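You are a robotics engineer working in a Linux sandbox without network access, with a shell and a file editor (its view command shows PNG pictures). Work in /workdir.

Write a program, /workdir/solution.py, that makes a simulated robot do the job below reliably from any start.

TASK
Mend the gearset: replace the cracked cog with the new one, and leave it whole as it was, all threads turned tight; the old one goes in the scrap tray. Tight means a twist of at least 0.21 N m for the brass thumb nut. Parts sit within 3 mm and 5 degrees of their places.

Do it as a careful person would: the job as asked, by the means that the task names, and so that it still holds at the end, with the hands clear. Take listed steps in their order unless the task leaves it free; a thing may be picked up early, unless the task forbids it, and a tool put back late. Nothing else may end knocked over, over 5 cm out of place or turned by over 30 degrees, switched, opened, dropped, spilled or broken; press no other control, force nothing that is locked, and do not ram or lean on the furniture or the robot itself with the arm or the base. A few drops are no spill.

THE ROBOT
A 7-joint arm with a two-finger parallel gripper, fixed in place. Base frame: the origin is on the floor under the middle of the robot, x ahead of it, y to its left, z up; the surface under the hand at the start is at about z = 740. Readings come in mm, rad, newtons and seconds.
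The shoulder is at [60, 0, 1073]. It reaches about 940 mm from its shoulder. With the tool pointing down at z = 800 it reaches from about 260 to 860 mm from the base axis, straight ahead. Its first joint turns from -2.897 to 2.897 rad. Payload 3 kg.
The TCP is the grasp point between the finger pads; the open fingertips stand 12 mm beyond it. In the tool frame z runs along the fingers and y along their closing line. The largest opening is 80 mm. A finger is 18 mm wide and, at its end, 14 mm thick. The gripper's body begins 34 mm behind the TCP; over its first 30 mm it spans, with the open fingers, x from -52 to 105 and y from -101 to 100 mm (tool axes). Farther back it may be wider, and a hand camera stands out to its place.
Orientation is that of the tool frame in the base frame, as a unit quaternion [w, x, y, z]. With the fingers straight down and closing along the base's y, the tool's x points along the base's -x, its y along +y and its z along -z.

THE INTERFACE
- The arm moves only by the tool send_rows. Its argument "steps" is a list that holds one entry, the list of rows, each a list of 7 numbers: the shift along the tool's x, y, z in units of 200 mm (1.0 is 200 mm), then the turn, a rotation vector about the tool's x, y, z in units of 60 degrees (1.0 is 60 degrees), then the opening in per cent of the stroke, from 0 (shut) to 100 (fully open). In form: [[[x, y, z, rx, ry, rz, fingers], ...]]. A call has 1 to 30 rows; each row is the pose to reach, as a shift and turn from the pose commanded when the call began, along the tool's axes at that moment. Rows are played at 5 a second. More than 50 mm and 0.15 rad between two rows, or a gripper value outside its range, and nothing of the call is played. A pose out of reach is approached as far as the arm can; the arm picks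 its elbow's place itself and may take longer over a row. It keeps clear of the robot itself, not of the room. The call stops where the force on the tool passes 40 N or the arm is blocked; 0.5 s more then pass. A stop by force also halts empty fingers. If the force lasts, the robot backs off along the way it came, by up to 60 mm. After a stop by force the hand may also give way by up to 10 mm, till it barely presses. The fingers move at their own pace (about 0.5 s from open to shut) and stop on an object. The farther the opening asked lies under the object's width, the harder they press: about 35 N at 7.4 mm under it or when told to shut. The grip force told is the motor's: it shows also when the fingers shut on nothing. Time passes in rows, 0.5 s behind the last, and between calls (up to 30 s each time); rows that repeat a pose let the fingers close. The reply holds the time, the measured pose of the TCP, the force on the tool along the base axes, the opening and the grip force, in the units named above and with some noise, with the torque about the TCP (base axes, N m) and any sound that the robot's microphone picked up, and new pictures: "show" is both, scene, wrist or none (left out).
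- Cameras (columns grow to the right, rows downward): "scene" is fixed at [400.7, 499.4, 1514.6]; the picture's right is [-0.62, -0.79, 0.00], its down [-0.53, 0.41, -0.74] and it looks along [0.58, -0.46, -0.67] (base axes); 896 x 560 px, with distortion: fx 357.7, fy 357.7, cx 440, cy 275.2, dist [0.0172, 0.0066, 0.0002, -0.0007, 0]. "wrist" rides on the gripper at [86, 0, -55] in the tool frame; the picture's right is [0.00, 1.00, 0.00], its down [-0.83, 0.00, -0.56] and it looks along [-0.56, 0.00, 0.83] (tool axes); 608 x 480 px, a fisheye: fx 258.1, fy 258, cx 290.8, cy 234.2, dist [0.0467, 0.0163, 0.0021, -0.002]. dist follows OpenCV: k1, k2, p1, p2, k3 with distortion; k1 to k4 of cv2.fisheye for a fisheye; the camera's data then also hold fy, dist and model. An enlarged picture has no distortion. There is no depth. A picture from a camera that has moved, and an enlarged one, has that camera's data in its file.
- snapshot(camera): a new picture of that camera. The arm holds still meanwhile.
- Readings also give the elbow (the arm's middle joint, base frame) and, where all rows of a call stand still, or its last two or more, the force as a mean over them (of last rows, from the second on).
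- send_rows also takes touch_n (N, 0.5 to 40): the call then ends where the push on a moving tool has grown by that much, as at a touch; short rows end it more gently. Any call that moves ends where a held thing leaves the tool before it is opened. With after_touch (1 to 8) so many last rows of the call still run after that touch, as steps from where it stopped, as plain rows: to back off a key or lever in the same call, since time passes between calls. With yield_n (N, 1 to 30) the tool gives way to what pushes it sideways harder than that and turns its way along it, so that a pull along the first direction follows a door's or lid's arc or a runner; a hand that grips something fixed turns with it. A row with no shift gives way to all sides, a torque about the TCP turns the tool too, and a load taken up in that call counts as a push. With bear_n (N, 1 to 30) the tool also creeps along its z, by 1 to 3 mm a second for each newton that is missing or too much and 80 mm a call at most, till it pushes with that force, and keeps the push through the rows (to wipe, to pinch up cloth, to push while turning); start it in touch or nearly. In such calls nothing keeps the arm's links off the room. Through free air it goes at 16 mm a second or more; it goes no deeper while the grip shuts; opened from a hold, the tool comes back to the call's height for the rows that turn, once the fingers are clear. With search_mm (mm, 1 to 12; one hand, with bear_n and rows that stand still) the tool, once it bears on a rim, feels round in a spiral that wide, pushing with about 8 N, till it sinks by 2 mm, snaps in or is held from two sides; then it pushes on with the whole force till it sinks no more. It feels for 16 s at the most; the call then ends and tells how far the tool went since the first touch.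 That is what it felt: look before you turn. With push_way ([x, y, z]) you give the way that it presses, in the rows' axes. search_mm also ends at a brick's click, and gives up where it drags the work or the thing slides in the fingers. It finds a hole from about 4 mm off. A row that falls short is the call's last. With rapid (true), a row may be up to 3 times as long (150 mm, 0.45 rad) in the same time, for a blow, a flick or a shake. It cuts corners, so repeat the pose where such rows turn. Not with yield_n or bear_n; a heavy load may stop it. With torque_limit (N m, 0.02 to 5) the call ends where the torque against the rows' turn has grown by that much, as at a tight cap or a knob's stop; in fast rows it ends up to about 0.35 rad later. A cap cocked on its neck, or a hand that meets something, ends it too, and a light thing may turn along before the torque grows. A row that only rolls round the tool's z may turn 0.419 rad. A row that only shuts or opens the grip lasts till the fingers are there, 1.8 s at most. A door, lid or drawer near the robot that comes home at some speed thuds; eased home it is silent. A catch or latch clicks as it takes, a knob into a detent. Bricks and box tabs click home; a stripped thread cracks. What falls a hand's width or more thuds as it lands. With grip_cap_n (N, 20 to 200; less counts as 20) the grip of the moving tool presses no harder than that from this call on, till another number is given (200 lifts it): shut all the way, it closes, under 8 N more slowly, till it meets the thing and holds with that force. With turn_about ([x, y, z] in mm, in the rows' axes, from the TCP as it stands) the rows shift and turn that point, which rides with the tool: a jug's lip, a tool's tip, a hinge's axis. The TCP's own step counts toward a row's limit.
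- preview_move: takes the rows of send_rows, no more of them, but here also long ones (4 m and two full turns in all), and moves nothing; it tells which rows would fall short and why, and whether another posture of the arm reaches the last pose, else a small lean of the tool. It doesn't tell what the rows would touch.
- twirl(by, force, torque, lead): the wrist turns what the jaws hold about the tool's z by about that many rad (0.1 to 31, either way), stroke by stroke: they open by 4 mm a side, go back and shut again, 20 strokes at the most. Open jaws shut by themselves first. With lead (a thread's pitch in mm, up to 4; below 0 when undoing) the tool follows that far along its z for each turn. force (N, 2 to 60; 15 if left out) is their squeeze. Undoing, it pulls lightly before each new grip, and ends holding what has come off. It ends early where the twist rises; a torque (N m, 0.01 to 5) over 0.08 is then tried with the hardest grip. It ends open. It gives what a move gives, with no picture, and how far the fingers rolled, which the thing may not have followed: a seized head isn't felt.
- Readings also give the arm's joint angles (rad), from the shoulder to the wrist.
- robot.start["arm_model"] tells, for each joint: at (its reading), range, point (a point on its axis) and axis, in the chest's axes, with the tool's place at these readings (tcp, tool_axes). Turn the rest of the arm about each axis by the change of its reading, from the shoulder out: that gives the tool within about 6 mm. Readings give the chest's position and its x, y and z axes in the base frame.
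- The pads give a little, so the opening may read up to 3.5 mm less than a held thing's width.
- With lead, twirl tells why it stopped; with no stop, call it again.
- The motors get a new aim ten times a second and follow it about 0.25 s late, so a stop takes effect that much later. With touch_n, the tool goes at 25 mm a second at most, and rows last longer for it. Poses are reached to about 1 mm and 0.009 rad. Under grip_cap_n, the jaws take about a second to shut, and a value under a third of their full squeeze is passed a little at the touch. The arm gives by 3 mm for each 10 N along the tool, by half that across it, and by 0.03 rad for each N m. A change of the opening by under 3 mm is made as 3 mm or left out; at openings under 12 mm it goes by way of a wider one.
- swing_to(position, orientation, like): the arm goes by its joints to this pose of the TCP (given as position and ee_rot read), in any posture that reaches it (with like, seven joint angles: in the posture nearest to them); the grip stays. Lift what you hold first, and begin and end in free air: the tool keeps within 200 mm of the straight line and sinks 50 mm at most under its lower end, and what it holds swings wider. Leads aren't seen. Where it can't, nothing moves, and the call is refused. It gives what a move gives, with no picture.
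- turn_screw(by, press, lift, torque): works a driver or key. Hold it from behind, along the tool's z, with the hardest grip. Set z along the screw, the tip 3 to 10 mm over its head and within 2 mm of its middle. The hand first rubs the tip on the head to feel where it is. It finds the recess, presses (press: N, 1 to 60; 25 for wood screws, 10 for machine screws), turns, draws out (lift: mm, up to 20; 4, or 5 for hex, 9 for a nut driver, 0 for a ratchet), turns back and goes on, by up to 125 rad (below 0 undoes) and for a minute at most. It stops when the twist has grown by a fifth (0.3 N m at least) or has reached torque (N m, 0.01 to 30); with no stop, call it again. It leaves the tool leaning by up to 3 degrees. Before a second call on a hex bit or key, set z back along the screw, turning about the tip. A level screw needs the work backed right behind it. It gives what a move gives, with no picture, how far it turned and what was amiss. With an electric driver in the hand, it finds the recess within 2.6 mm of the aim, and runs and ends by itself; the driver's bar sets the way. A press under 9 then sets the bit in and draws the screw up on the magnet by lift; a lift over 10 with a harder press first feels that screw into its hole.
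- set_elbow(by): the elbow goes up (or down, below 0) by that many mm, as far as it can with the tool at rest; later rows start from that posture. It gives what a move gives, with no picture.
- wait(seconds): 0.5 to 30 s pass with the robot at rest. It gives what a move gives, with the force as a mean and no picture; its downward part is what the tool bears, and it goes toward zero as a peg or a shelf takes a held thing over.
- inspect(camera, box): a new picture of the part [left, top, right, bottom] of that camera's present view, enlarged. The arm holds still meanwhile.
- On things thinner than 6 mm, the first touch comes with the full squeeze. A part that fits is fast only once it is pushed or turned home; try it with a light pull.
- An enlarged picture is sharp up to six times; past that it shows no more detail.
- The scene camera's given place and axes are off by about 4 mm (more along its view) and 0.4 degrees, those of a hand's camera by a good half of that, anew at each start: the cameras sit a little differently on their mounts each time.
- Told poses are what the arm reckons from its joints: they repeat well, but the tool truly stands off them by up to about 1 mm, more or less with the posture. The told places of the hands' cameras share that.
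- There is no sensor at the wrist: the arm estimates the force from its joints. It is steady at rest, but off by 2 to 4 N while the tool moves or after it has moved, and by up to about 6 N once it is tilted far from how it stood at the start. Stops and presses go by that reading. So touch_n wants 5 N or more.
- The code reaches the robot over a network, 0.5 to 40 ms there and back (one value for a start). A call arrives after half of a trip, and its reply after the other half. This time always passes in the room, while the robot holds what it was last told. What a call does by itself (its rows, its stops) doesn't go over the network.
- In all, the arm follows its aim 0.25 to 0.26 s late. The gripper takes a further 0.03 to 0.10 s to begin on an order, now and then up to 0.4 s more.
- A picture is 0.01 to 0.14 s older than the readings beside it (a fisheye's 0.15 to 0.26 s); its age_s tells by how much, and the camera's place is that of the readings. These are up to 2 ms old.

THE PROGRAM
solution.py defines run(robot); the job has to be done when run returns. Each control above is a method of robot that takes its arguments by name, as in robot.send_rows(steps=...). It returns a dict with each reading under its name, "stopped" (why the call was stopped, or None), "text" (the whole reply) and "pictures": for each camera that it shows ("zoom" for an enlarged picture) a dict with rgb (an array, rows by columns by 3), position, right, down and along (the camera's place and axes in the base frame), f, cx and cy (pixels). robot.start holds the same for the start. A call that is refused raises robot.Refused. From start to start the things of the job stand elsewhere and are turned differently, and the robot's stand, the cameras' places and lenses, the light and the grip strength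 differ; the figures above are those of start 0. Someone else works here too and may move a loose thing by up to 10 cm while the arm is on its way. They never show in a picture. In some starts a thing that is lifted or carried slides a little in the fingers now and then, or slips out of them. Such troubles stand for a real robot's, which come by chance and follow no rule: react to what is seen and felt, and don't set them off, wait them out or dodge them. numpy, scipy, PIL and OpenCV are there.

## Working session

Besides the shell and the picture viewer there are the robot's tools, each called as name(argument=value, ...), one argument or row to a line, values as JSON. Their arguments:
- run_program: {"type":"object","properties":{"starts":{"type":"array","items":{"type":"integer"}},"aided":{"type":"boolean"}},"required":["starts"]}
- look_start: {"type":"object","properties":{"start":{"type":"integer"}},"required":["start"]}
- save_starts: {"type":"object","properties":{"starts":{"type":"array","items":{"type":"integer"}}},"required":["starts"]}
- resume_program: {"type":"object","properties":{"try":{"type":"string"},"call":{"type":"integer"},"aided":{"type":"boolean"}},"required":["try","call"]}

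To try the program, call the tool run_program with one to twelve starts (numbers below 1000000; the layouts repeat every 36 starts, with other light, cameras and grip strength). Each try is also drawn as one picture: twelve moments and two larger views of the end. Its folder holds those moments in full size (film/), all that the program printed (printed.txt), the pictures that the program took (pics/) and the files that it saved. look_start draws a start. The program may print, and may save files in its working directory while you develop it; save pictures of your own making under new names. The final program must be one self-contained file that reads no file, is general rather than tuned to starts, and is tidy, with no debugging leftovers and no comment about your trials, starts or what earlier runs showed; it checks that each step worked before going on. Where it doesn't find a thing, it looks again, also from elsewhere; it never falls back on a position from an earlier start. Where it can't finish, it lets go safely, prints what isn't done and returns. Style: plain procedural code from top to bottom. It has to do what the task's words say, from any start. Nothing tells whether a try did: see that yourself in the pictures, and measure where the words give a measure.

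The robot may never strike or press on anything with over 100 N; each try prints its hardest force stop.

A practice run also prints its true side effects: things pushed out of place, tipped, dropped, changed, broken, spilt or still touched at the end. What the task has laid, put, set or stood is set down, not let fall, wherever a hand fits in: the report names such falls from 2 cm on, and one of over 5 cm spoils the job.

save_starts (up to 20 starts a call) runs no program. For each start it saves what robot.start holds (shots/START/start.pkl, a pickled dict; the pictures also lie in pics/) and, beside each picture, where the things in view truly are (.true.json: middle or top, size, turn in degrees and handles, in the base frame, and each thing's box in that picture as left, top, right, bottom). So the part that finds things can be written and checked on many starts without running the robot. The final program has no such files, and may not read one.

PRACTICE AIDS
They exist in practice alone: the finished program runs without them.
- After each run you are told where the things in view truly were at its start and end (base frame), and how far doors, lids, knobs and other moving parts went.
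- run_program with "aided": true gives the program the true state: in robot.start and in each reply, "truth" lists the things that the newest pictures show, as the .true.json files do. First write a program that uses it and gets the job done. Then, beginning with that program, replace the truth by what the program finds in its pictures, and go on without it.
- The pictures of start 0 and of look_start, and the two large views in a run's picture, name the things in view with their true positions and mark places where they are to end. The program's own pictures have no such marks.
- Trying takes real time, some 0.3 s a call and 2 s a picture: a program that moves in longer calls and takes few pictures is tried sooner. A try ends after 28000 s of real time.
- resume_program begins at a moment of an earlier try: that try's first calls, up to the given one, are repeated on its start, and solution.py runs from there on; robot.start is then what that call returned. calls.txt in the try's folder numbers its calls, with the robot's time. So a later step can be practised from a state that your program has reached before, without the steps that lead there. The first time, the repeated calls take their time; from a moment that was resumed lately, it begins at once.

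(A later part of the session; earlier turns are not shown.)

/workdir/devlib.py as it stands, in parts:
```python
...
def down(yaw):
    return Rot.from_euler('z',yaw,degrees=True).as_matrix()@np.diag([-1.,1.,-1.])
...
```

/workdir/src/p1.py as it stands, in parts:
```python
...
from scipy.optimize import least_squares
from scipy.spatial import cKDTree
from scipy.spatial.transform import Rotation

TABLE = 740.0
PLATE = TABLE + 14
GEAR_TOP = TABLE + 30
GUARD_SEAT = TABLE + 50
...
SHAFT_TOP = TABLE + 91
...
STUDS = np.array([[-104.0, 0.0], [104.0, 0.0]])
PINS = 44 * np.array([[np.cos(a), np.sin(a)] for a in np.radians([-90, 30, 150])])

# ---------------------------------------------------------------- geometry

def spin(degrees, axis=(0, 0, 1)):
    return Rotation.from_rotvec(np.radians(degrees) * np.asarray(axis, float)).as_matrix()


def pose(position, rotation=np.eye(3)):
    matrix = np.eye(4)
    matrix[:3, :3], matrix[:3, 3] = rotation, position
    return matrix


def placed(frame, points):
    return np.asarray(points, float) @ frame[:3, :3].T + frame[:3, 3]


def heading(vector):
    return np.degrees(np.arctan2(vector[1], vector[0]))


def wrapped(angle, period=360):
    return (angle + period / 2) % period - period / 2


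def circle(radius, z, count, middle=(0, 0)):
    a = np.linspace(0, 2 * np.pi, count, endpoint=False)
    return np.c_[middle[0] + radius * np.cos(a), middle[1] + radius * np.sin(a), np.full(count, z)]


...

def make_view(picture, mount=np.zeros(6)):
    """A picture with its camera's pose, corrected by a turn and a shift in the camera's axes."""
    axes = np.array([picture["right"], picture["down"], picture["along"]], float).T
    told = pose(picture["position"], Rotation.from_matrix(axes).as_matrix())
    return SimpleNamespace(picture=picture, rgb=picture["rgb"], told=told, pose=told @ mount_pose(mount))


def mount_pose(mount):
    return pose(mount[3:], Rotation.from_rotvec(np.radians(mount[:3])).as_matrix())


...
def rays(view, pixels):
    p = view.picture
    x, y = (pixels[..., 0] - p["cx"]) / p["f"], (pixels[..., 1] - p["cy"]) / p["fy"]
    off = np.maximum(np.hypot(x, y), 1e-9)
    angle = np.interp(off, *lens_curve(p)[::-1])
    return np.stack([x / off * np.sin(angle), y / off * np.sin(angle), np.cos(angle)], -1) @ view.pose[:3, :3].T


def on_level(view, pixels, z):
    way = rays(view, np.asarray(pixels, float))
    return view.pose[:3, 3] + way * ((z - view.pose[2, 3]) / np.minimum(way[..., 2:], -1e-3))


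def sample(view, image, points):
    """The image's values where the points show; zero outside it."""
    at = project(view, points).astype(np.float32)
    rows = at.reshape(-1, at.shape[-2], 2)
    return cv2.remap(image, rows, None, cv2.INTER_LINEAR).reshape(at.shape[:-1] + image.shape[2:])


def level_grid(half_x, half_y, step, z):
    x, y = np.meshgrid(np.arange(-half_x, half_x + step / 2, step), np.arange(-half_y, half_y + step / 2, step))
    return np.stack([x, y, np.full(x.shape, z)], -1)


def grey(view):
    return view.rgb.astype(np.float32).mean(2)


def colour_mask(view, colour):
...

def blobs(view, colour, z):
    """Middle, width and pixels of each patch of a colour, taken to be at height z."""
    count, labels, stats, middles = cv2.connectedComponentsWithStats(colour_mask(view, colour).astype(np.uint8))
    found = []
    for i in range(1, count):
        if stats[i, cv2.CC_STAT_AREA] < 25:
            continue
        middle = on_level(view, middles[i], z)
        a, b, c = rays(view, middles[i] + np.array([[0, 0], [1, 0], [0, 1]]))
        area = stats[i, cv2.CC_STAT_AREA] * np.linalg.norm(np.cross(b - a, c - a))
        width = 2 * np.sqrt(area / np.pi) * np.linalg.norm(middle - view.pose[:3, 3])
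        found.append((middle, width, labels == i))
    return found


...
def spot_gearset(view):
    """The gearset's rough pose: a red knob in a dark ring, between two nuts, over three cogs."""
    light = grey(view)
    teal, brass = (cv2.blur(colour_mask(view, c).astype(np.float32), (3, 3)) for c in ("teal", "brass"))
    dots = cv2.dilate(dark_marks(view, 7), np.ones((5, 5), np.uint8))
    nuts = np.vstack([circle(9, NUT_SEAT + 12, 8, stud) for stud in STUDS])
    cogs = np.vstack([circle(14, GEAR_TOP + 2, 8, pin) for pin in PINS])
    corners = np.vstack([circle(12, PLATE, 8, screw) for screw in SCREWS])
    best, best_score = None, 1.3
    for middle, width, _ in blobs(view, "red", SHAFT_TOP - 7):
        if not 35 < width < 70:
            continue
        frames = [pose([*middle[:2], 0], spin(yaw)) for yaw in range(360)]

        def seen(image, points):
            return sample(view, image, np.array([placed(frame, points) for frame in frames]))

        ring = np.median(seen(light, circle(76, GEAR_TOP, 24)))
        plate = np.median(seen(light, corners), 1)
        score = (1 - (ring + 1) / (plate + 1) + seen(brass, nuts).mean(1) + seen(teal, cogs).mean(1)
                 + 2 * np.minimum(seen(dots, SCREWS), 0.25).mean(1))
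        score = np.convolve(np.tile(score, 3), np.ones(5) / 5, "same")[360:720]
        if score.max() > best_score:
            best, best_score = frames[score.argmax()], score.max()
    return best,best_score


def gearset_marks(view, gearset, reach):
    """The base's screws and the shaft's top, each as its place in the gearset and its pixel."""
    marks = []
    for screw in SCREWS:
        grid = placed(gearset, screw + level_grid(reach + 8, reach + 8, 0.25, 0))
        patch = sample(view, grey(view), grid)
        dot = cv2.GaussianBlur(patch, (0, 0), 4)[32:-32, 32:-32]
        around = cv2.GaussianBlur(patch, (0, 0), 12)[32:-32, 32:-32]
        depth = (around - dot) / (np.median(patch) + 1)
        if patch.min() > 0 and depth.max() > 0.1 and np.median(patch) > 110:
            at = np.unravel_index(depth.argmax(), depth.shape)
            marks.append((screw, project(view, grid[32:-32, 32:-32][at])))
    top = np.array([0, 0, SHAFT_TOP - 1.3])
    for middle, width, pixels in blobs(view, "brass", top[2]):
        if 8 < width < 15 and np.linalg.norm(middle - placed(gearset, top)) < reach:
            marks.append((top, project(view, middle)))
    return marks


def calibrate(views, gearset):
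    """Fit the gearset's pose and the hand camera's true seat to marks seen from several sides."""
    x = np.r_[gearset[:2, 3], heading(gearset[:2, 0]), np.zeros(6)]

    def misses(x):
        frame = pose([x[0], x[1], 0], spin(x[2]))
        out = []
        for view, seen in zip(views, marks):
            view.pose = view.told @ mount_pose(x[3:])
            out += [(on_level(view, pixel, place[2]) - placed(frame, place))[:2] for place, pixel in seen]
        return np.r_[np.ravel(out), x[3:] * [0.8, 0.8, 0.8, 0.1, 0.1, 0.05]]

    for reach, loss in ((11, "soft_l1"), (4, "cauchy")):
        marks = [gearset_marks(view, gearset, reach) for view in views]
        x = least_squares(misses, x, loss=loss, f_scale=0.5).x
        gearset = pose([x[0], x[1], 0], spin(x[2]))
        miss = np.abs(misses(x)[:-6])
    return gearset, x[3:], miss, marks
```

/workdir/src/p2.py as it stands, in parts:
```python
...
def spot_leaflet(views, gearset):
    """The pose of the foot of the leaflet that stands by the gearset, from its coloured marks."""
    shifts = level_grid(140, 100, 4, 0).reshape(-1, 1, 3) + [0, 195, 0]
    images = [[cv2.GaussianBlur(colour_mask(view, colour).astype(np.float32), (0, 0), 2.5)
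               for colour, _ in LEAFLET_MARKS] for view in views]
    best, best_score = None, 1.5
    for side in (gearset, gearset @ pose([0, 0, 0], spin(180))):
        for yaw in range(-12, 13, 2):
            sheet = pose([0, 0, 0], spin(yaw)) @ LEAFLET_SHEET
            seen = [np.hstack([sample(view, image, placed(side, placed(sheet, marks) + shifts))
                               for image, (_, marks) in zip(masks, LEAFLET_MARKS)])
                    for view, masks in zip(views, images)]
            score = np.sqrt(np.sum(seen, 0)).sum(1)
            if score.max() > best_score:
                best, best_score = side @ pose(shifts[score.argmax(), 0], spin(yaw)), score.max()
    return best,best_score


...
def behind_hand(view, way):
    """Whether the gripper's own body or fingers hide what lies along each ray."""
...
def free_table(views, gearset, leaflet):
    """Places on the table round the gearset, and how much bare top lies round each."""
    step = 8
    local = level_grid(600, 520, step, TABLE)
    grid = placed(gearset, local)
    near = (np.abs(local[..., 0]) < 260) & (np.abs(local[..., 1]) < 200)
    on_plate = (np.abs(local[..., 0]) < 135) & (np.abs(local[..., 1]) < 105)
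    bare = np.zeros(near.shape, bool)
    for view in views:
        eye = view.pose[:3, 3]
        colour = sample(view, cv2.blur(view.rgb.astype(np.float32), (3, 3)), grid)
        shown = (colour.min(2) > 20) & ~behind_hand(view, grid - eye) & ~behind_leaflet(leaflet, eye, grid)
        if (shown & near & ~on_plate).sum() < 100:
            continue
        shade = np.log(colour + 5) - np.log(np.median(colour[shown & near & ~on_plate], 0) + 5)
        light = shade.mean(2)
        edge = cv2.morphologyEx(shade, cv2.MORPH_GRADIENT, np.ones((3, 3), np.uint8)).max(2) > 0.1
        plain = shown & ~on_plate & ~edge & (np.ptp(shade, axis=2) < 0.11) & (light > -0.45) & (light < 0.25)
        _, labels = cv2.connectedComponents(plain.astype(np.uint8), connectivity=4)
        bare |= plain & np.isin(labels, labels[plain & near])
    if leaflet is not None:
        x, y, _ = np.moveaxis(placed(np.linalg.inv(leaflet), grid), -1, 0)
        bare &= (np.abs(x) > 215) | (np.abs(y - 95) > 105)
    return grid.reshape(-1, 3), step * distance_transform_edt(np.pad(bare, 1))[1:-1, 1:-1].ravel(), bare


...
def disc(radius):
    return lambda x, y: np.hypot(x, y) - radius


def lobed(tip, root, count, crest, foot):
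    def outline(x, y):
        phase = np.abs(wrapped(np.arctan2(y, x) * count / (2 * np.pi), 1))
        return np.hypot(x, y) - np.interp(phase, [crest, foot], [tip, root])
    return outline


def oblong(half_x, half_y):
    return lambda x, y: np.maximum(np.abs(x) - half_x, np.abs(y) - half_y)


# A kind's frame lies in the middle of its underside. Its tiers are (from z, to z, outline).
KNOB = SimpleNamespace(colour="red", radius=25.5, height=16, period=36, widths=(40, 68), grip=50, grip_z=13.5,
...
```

View /workdir/tmp/m.png

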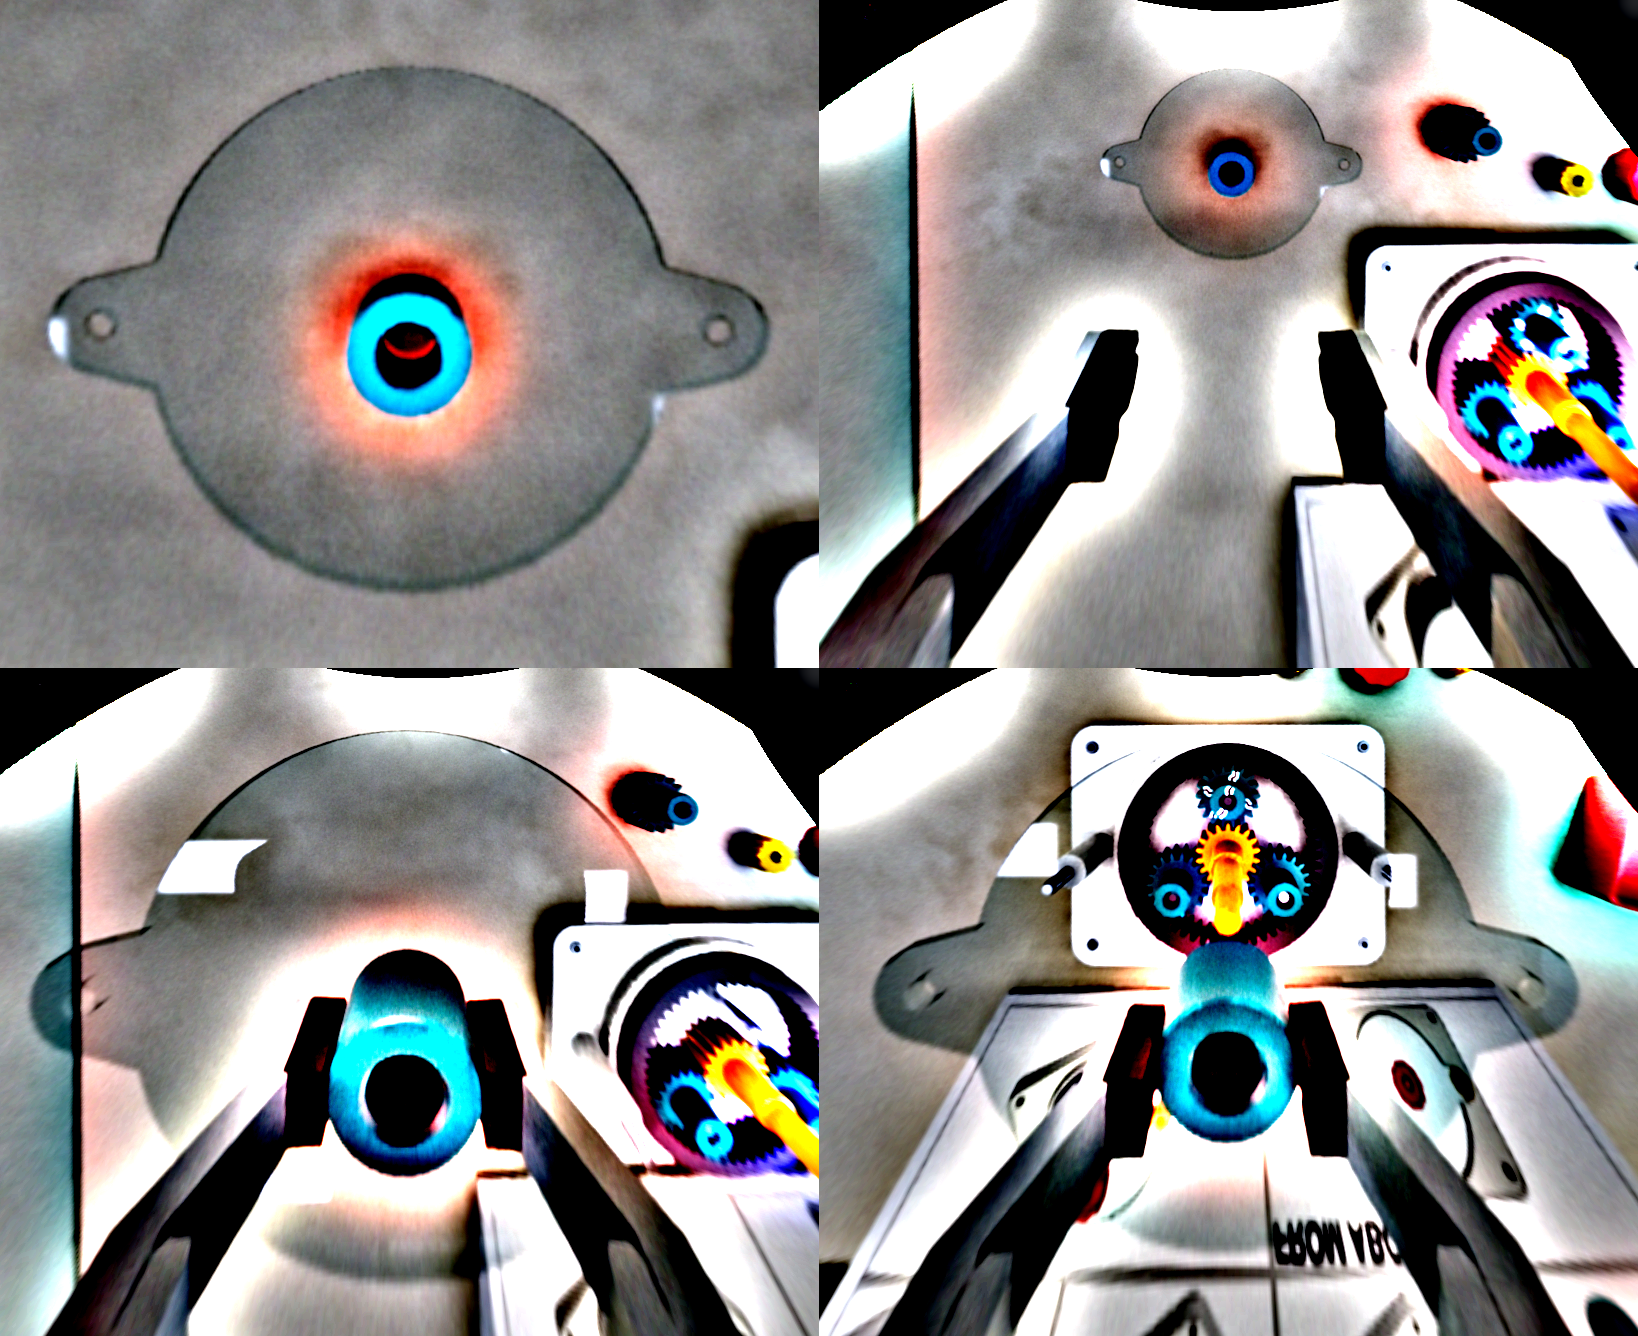

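```bash
cd /workdir && python3 - <<'E'
s=open('src/p1.py').read()
s=s.replace('''def make_view(picture, mount=np.zeros(6)):
    """A picture with its camera's pose, corrected by a turn and a shift in the camera's axes."""
    axes = np.array([picture["right"], picture["down"], picture["along"]], float).T
    told = pose(picture["position"], Rotation.from_matrix(axes).as_matrix())
    return SimpleNamespace(picture=picture, rgb=picture["rgb"], told=told, pose=told @ mount_pose(mount))


def mount_pose(mount):
    return pose(mount[3:], Rotation.from_rotvec(np.radians(mount[:3])).as_matrix())
''','''def make_view(picture, mount=np.eye(4), tool=None, width=None):
    """A picture with its camera's pose, corrected by the mount, and the hand as it then stood."""
    axes = np.array([picture["right"], picture["down"], picture["along"]], float).T
    told = pose(picture["position"], Rotation.from_matrix(axes).as_matrix())
    return SimpleNamespace(picture=picture, rgb=picture["rgb"], told=told, pose=told @ mount, tool=tool, width=width)
''')
s=s.replace('''def placed(frame''','''def offset(change):
    """The pose made of three shifts and a rotation vector."""
    return pose(change[:3], Rotation.from_rotvec(np.radians(change[3:])).as_matrix())


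def upright(xy, z, yaw):
    return pose([xy[0], xy[1], z], spin(yaw))


def yaw_of(frame):
    return heading(frame[:2, 0])


def tilt_of(frame):
    return np.degrees(np.arccos(np.clip(frame[2, 2], -1, 1)))


def apart(frame, other):
    return np.linalg.norm(frame[:2, 3] - other[:2, 3])


def placed(frame''')
s=s.replace('''    """Middle, width and pixels of each patch of a colour, taken to be at height z."""
    count, labels, stats, middles = cv2.connectedComponentsWithStats(colour_mask(view, colour).astype(np.uint8))
''','''    """The middle and width of each patch of the mask, taken to be at height z."""
    count, _, stats, middles = cv2.connectedComponentsWithStats(mask.astype(np.uint8))
''').replace("def blobs(view, colour, z)","def blobs(view, mask, z)").replace("found.append((middle, width, labels == i))","found.append((middle, width))")
s=s.replace('for middle, width, _ in blobs(view, "red", SHAFT_TOP - 7)','for middle, width in blobs(view, colour_mask(view, "red"), SHAFT_TOP - 7)')
s=s.replace('for middle, width, pixels in blobs(view, "brass", top[2])','for middle, width in blobs(view, colour_mask(view, "brass"), top[2])')
s=s.replace("frames = [pose([*middle[:2], 0], spin(yaw)) for","frames = [upright(middle, 0, yaw) for").replace("return best,best_score","return best")
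i=s.index("def calibrate")
s=s[:i]+'''def calibrate(views, gearset):
    """Fit the gearset's pose and the hand camera's true seat to marks seen from several sides.
    Gives both, and the number of marks that agree with them."""
    x = np.r_[gearset[:2, 3], yaw_of(gearset), np.zeros(6)]

    def misses(x):
        frame, out = upright(x, 0, x[2]), []
        for view, seen in zip(views, marks):
            view.pose = view.told @ offset(x[3:])
            out += [(on_level(view, pixel, place[2]) - placed(frame, place))[:2] for place, pixel in seen]
        return np.r_[np.ravel(out), x[3:] * [0.1, 0.1, 0.05, 0.8, 0.8, 0.8]]

    for reach, loss in ((11, "soft_l1"), (4, "cauchy")):
        marks = [gearset_marks(view, gearset, reach) for view in views]
        x = least_squares(misses, x, loss=loss, f_scale=0.5).x
        gearset, miss = upright(x, 0, x[2]), misses(x)[:-6]
    return gearset, offset(x[3:]), np.sum(np.linalg.norm(miss.reshape(-1, 2), axis=1) < 1)
'''
s=s.replace("from scipy.spatial import cKDTree\n","")
s=s.replace('''

# ---------------------------------------------------------------- geometry
''','''STUD_TOP = TABLE + 65
PIN_TOP = TABLE + 45
PITCH = 1.25
TIGHT = 0.35


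class Trouble(Exception):
    """A step did not work out, and may be tried again."""


class Stuck(Exception):
    """The job cannot go on."""


# ---------------------------------------------------------------- geometry
''')
open('src/p1.py','w').write(s)
s=open('src/p2.py').read()
s=s.replace("return best,best_score","return best").replace(".ravel(), bare",".ravel()").replace("best, best_score = None, 1.5","best, best_score = None, 4.0")
i=s.index("# A kind's frame")
s=s[:i]+'''def make_kind(colour, tiers, period, grip=None, grip_z=None, half=None):
    """A kind of part. Its frame lies in the middle of its underside, and each tier is
    (from z, to z, radius, outline). It looks the same again after a turn by the period."""
    radius, height = max(tier[2] for tier in tiers), tiers[-1][1]
    return SimpleNamespace(colour=colour, tiers=tiers, period=period, grip=grip, grip_z=grip_z, radius=radius,
                           height=height, half=half or (radius, radius), span=np.hypot(radius, height / 2))


TEETH = (0.5, 15.8, 24, lobed(24, 18.6, 18, 0.08, 0.3))
COG = make_kind("teal", [TEETH, (16, 31.5, 12, disc(12))], 20, grip=23.3, grip_z=30)
SUN = make_kind("brass", [TEETH, (16, 36, 13, disc(13)), (36, 61, 9.5, disc(9.5)), (61, 77, 6, disc(6))], 20)
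KNOB = make_kind("red", [(0.5, 15.5, 25.5, lobed(25.5, 23.6, 10, 0.1, 0.45))], 36, grip=49.5, grip_z=13.5)
NUT = make_kind("brass", [(0, 5, 9.5, disc(9.5)), (5, 15.7, 14.5, lobed(14.5, 13, 12, 0.03, 0.35))], 30,
                grip=28.5, grip_z=14.5)
GUARD = make_kind("teal", [(5, 22.7, 19, disc(19))], 180, grip=37.7, grip_z=20, half=(118, 88))
TRAY = make_kind("red", [(0, 30, 78, oblong(58.5, 48.5))], 180, half=(60, 50))


def outline_gap(kind, where, eye, way):
    """How far each ray passes outside the part; below zero where it meets it."""
    eye, way = placed(np.linalg.inv(where), eye), way @ where[:3, :3]
    climb = np.copysign(np.maximum(np.abs(way[:, 2]), 1e-6), way[:, 2])
    nearest = way @ ([0, 0, kind.height / 2] - eye)
    gaps = []
    for low, high, _, outline in kind.tiers:
        ends = np.clip((np.array([[low], [high]]) - eye[2]) / climb, nearest - kind.span - 5, nearest + kind.span + 5)
        reach = np.linspace(*ends, 9)
        gaps.append(outline(eye[0] + reach * way[:, 0], eye[1] + reach * way[:, 1]).min(0))
    return np.min(gaps, 0)


def pixel_rays(view):
    return rays(view, np.moveaxis(np.indices(view.rgb.shape[:2])[::-1], 0, -1))


def own_colour(kind, view, others):
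    """Where the view shows the kind's colour, and where other known parts account for that."""
    mask = colour_mask(view, kind.colour)
    way = pixel_rays(view)[mask]
    taken = np.zeros_like(mask)
    for other in others:
        if other.kind.colour == kind.colour:
            taken[mask] |= outline_gap(other.kind, other.pose, view.pose[:3, 3], way) < 2.5
    return mask, taken


def part_pixels(kind, view, where, others, held):
    """The rays round a part that tell something about it, and whether each shows its colour."""
    mask, taken = own_colour(kind, view, others)
    way = pixel_rays(view)
    middle = placed(where, [0, 0, kind.height / 2]) - view.pose[:3, 3]
    telling = (np.linalg.norm(np.cross(way, middle), axis=2) < kind.span + 12) & (way @ middle > 0)
    telling &= cv2.erode(view.rgb.max(2), np.ones((3, 3), np.uint8)) > 3
    if not held:
        telling &= ~taken & ~behind_hand(view, way)
    elif kind is COG:
        hub = SimpleNamespace(**{**vars(COG), "tiers": COG.tiers[1:]})
        telling[telling] = (~behind_hand(view, way[telling])
                            | (outline_gap(hub, where, view.pose[:3, 3], way[telling]) < -1))
    if kind is NUT:
        telling &= mask | (view.rgb[..., :2].min(2) < 248)
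    if kind is TRAY:
        telling &= cv2.dilate(colour_mask(view, "teal").astype(np.uint8), np.ones((7, 7), np.uint8)) == 0
    keep = np.random.default_rng(0).permutation(int(telling.sum()))[:9000]
    return view.pose[:3, 3], way[telling][keep], binary_fill_holes(mask)[telling][keep]


def fit_part(kind, views, guess, freedom, others=(), held=False):
    """Move a part's outline onto its colour in the views. The freedom says how far it may have
    shifted along and turned about its own axes. Gives its pose and the share that agrees."""
    freedom = np.array(freedom, float)
    steps = np.eye(6)[freedom > 0] * [0.2, 0.2, 0.2, 0.6, 0.6, 0.6]
    middle = pose([0, 0, kind.height / 2])
    pixels = [part_pixels(kind, view, guess, others, held) for view in views]
    colour = np.concatenate([shown for _, _, shown in pixels])
    if colour.sum() < 30:
        return guess, 0.0

    def moved(x):
        return guess @ middle @ offset(np.r_[x[:5], 0]) @ pose([0, 0, 0], spin(x[5])) @ np.linalg.inv(middle)

    def gaps(x, some):
        return np.concatenate([outline_gap(kind, moved(x), eye, way[use]) for (eye, way, _), use in zip(pixels, some)])

    x, every = np.zeros(6), [np.ones(len(way), bool) for _, way, _ in pixels]
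    for soft in (4.0, 2.0, 1.0, 0.6):
        if freedom[5] >= kind.period / 2 and soft > 1:
            turns = [np.r_[x[:5], turn * kind.period] for turn in np.linspace(-0.5, 0.5, 12, endpoint=False)]
            x = min(turns, key=lambda x: np.sum((gaps(x, every) < 0) != colour))
        edge = [np.abs(outline_gap(kind, moved(x), eye, way)) < 4 * soft for eye, way, _ in pixels]
        shown = colour[np.concatenate(edge)]

        def misfit(x):
            return np.r_[0.25 - 0.25 * np.tanh(gaps(x, edge) / soft) - 0.5 * shown, x / np.maximum(freedom, 1e-3)]

        for _ in range(3):
            miss = misfit(x)
            slopes = np.stack([misfit(x + step / 2) - misfit(x - step / 2) for step in steps], 1)
            x = x - np.linalg.lstsq(slopes, miss, rcond=None)[0] @ steps
    gap = gaps(x, every)
    return moved(x), np.sum((gap < 0) & colour) / max(np.sum((gap < 0) | (colour & (gap < 5))), 1)


def turn_guard_to_ears(view, where):
    """Turn the guard's pose till the faint edges of its two clear ears fit the view."""
    arc = np.radians(np.linspace(-75, 75, 11))
    flank = np.linspace([88, 19.3], [106, 14.6], 10)
    edge = np.vstack([flank, flank * [1, -1], np.c_[104 + 14 * np.cos(arc), 14 * np.sin(arc)]])
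    out = np.vstack([[[0.25, 0.97]] * 10, [[0.25, -0.97]] * 10, np.c_[np.cos(arc), np.sin(arc)]])
    light = np.log(cv2.GaussianBlur(grey(view), (0, 0), 0.8) + 10)
    frames = [where @ pose([0, 0, 2.5], spin(turn)) for turn in np.arange(-90, 90, 0.1)]

    def along(ring):
        ring = np.c_[np.vstack([ring, -ring]), np.zeros(2 * len(ring))]
        return sample(view, light, np.array([placed(frame, ring) for frame in frames]))

    step = along(edge + 2 * out) - along(edge - 2 * out)
    score = np.where(step > -0.1, np.clip(step, -0.03, 0.12), 0.06).mean(1)
    top = np.roll(score, 900 - score.argmax())[880:921]
    weight = np.maximum(top - 0.6 * top.max(), 0)
    turn = 0.1 * (score.argmax() + weight @ np.arange(-20, 21) / weight.sum()) - 90
    return where @ pose([0, 0, 0], spin(turn)), score.max() > 0.015
'''
open('src/p2.py','w').write(s)
E
cat > src/p3.py <<'E'


# ---------------------------------------------------------------- the arm's reach and room

# A state of the tool is (x, y, z, lean about x, lean about y, yaw); its yaw counts whole turns.
DOWN = np.diag([-1.0, 1.0, -1.0])
SHOULDER = np.array([60.0, 0.0, 1073.0])
UPPER_ARM, FOREARM = 326.6, 392.8
YAW_RANGE = (-105, 195)
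HIGH = TABLE + 350
HOVER = 50

# The gripper's body, the box at its back, the camera, its bracket and the wrist, in tool axes.
HAND = np.array([[[-24, -102, -100], [24, 102, -34]], [[-53, -19, -100], [0, 19, -44]],
                 [[62, -28, -120], [108, 28, -33]], [[0, -28, -120], [108, 28, -52]],
                 [[-60, -60, -270], [60, 60, -100]]], float)


def tool_pose(state):
    return offset(np.r_[state[:5], 0]) @ pose([0, 0, 0], spin(state[5]) @ DOWN)


def state_of(tool, near_yaw):
    axis = np.cross([0, 0, 1], -tool[:3, 2])
    lean = axis / max(np.linalg.norm(axis), 1e-9) * tilt_of(tool @ pose([0, 0, 0], DOWN))
    yaw = yaw_of(offset(np.r_[0, 0, 0, lean])[:3, :3].T @ tool[:3, :3] @ DOWN)
    return np.r_[tool[:3, 3], lean[:2], near_yaw + wrapped(yaw - near_yaw)]


def bearing(position):
    return heading(position[:2] - SHOULDER[:2])


def raised(state, by):
    return state + [0, 0, by, 0, 0, 0]


def level_state(xy, z, yaw, farthest=790):
    """The tool straight down over a place, or as near to it and to the yaw as the arm allows."""
    out = np.asarray(xy[:2], float) - SHOULDER[:2]
    xy = SHOULDER[:2] + out * np.clip(np.linalg.norm(out), 330, farthest) / np.linalg.norm(out)
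    return np.r_[xy, z, 0, 0, bearing(xy) + np.clip(45 + wrapped(yaw - bearing(xy) - 45), *YAW_RANGE)]


def wrist_at(tool):
    behind = tool[:3, 3] - 207 * tool[:3, 2]
    inward = (SHOULDER - behind) - tool[:3, 2] * ((SHOULDER - behind) @ tool[:3, 2])
    return behind + 88 * inward / np.linalg.norm(inward)


def reachable(state, spare=3):
    return (np.linalg.norm(wrist_at(tool_pose(state)) - SHOULDER) < UPPER_ARM + FOREARM - spare
            and np.linalg.norm(state[:2] - SHOULDER[:2]) > 290
            and YAW_RANGE[0] - 8 <= state[5] - bearing(state) <= YAW_RANGE[1] + 8)


def obstacles(job, but=None):
    """Points on the tops and rims of all that stands on the table, and those of the leaflet."""
    fixed = [level_grid(127, 97, 24, PLATE).reshape(-1, 3), circle(86, GEAR_TOP, 36)]
    fixed += [circle(radius, z, 8, stud) for stud in STUDS for radius, z in ((4, STUD_TOP), (11, GUARD_SEAT))]
    fixed += [circle(4, PIN_TOP, 4, pin) for pin in PINS]
    points = [placed(job.gearset, np.vstack(fixed))]
    for part in job.parts:
        if part is but or part is job.held:
            continue
        if part.kind is TRAY:
            rim = level_grid(60, 50, 10, 30).reshape(-1, 3)
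            points.append(placed(part.pose, rim[(np.abs(rim[:, :2]) >= [60, 50]).any(1)]))
            continue
        points += [placed(part.pose, circle(radius, top, 12)) for _, top, radius, _ in part.kind.tiers]
        if part.kind is GUARD:
            points.append(placed(part.pose, np.vstack([circle(88, 5, 30), circle(116, 5, 2)])))
    tall = np.zeros((0, 3))
    if job.leaflet is not None:
        x, rise = (v.ravel() for v in np.meshgrid(np.linspace(-215, 215, 23), np.linspace(0, 1, 13)))
        tall = placed(job.leaflet, np.vstack([np.c_[x, 152 * rise, TABLE + 268 * rise],
                                              np.c_[x, 195 - 43 * rise, TABLE + 268 * rise][rise > 0]]))
    return np.vstack(points), tall


def box_gap(points, boxes):
    outside = np.maximum(np.maximum(boxes[:, None, 0] - points, points - boxes[:, None, 1]), 0)
    return np.sqrt((outside ** 2).sum(2).min(initial=1e6))


def clearance(things, state, opening, load=None):
    """The least room between the things and the hand, its forearm and its load (kind, pose in the tool)."""
    tool = tool_pose(state)
    low, tall = (placed(np.linalg.inv(tool), points) for points in things)
    finger = np.array([[[-10, 0, -10], [10, 15, 12]], [[-12, 0, -36], [12, 36, -8]]]) + [0, opening / 2, 0]
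    boxes = np.vstack([HAND, finger, np.sort(finger * [1, -1, 1], axis=1)])
    corners = np.array([[box[i, 0], box[j, 1], box[1, 2]] for box in HAND for i in (0, 1) for j in (0, 1)])
    room = [box_gap(low, boxes), box_gap(tall, boxes) - 12, placed(tool, corners)[:, 2].min() - TABLE]
    if load:
        kind, in_hand = load
        box = np.array([[[-kind.half[0], -kind.half[1], 0], [*kind.half, kind.height]]])
        room += [box_gap(placed(np.linalg.inv(in_hand), points), box) - spare for points, spare in ((low, 0), (tall, 12))]
    wrist = wrist_at(tool)
    span = np.linalg.norm(SHOULDER - wrist)
    bend = np.arccos(min(1, (FOREARM ** 2 + span ** 2 - UPPER_ARM ** 2) / (2 * FOREARM * span)))
    rise = np.arcsin((SHOULDER - wrist)[2] / span) + bend
    forearm = spin(bearing(wrist)) @ [-np.cos(rise), 0, np.sin(rise)]
    along = np.clip((things[1] - wrist) @ forearm, 0, FOREARM)
    room.append(np.linalg.norm(things[1] - wrist - along[:, None] * forearm, axis=1).min(initial=1e3) - 70)
    return min(room)


def between(start, end, step, turn):
    """States from just after the start to the end, at most a step and a turn apart."""
    change = end - start
    count = max(1, np.linalg.norm(change[:3]) / step, np.linalg.norm(change[3:]) / turn)
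    return list(np.linspace(start, end, int(np.ceil(count)) + 1)[1:])


def route(job, goal):
    """The lowest free way to the goal: up, across (round one corner if need be) and down."""
    things, start = obstacles(job), job.state
    load = job.held and (job.held.kind, job.in_hand)
    opening = max(job.width, job.held.kind.grip if job.held else job.opening)
    wanted = min(12, clearance(things, goal, opening, load) - 1)

    def way_at(z, via):
        up, over = np.r_[start[:2], z, start[3:]], np.r_[goal[:2], z, goal[3:]]
        corners = [up, over] if via is None else [up, np.r_[via[:2], (up + over)[2:] / 2], over]
        if not reachable(over, 1):
            corners[-1] = np.r_[level_state(over, z, 0, 760)[:2], over[2:]]
        states = [corners[0]] + [s for a, b in zip(corners, corners[1:]) for s in between(a, b, 12, 10)]
        if all(clearance(things, s, opening, load) >= wanted for s in states[::-1]):
            return corners + [goal]

    lowest = max(start[2], goal[2])
    vias = placed(job.gearset, level_grid(420, 200, 100, 0).reshape(-1, 3))
    vias = [via for via in vias if reachable(level_state(via, lowest, 0, 2000), 10)]
    vias.sort(key=lambda via: np.linalg.norm(via[:2] - start[:2]) + np.linalg.norm(via[:2] - goal[:2]))
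    plans = [(z, None) for z in np.arange(lowest, max(lowest, TABLE + 150) + 10, 10)]
    plans += [(z, via) for z in (lowest, max(lowest, TABLE + 140)) for via in vias[:16]]
    plans += [(z, None) for z in np.arange(TABLE + 170, HIGH + 1, 20) if z > lowest]
    for z, via in plans:
        way = way_at(z, via)
        if way:
            return way
    raise Trouble("there is no free way to go")


# ---------------------------------------------------------------- moving

def note(job, reply):
    """Take in a reply's readings, and notice if the held part has gone."""
    w, x, y, z = reply["ee_rot"]
    job.tool = pose(reply["position"], Rotation.from_quat([x, y, z, w]).as_matrix())
    job.state = state_of(job.tool, bearing(job.tool[:3, 3]) - np.degrees(reply["joint angles"][6]))
    job.width = reply["gripper_width"]
    if job.held:
        job.held.pose = job.tool @ job.in_hand
        if "left the tool" in (reply.get("stopped") or "") or job.width < job.held.kind.grip - 6:
            part, job.held, job.opening = job.held, None, job.width
            part.known = False
            raise Trouble(f"the {part.name} left the fingers")
    return reply


def play(job, states, **how):
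    """Send the tool through the states, with the fingers at the job's opening."""
    for first in range(0, len(states), 22):
        rows = []
        for state in states[first:first + 22]:
            step = np.linalg.inv(job.tool) @ tool_pose(state)
            turn = np.degrees(Rotation.from_matrix(step[:3, :3]).as_rotvec())
            rows.append([float(v) for v in (*step[:3, 3] / 200, *turn / 60, min(100, job.opening / 0.8))])
        reply = note(job, job.robot.send_rows(steps=[rows], **how))
        if reply["stopped"]:
            break
    return reply


def go(job, *corners):
    """Move through free air in straight lines."""
    step = 25 if job.held else 40
    states = [s for a, b in zip((job.state, *corners), corners) for s in between(a, b, step, 7)]
    stopped = play(job, states + states[-1:])["stopped"]
    if stopped and np.linalg.norm(job.state[:3] - corners[-1][:3]) > 6:
        raise Trouble(f"the arm was stopped: {stopped}")


def travel(job, goal):
    go(job, *route(job, goal))


def settle(job, goal):
    """Work off the small error that a move leaves."""
    for _ in range(3):
        miss = goal - job.state
        if np.linalg.norm(miss[:2]) < 0.35 and abs(miss[2]) < 1 and np.abs(miss[3:]).max() < 0.3:
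            break
        go(job, goal)


def lower(job, goal, force=7):
    """Sink gently to the goal or to a touch. Gives how far above the goal the tool stopped."""
    play(job, between(job.state, goal, 4, 3), touch_n=force)
    return job.state[2] - goal[2]


def set_fingers(job, opening):
    job.opening = opening
    play(job, [job.state])


def look(job):
    reply = note(job, job.robot.snapshot(camera="wrist"))
    return make_view(reply["pictures"]["wrist"], job.mount, job.tool, job.width)
E
```

```text
(no output)
```

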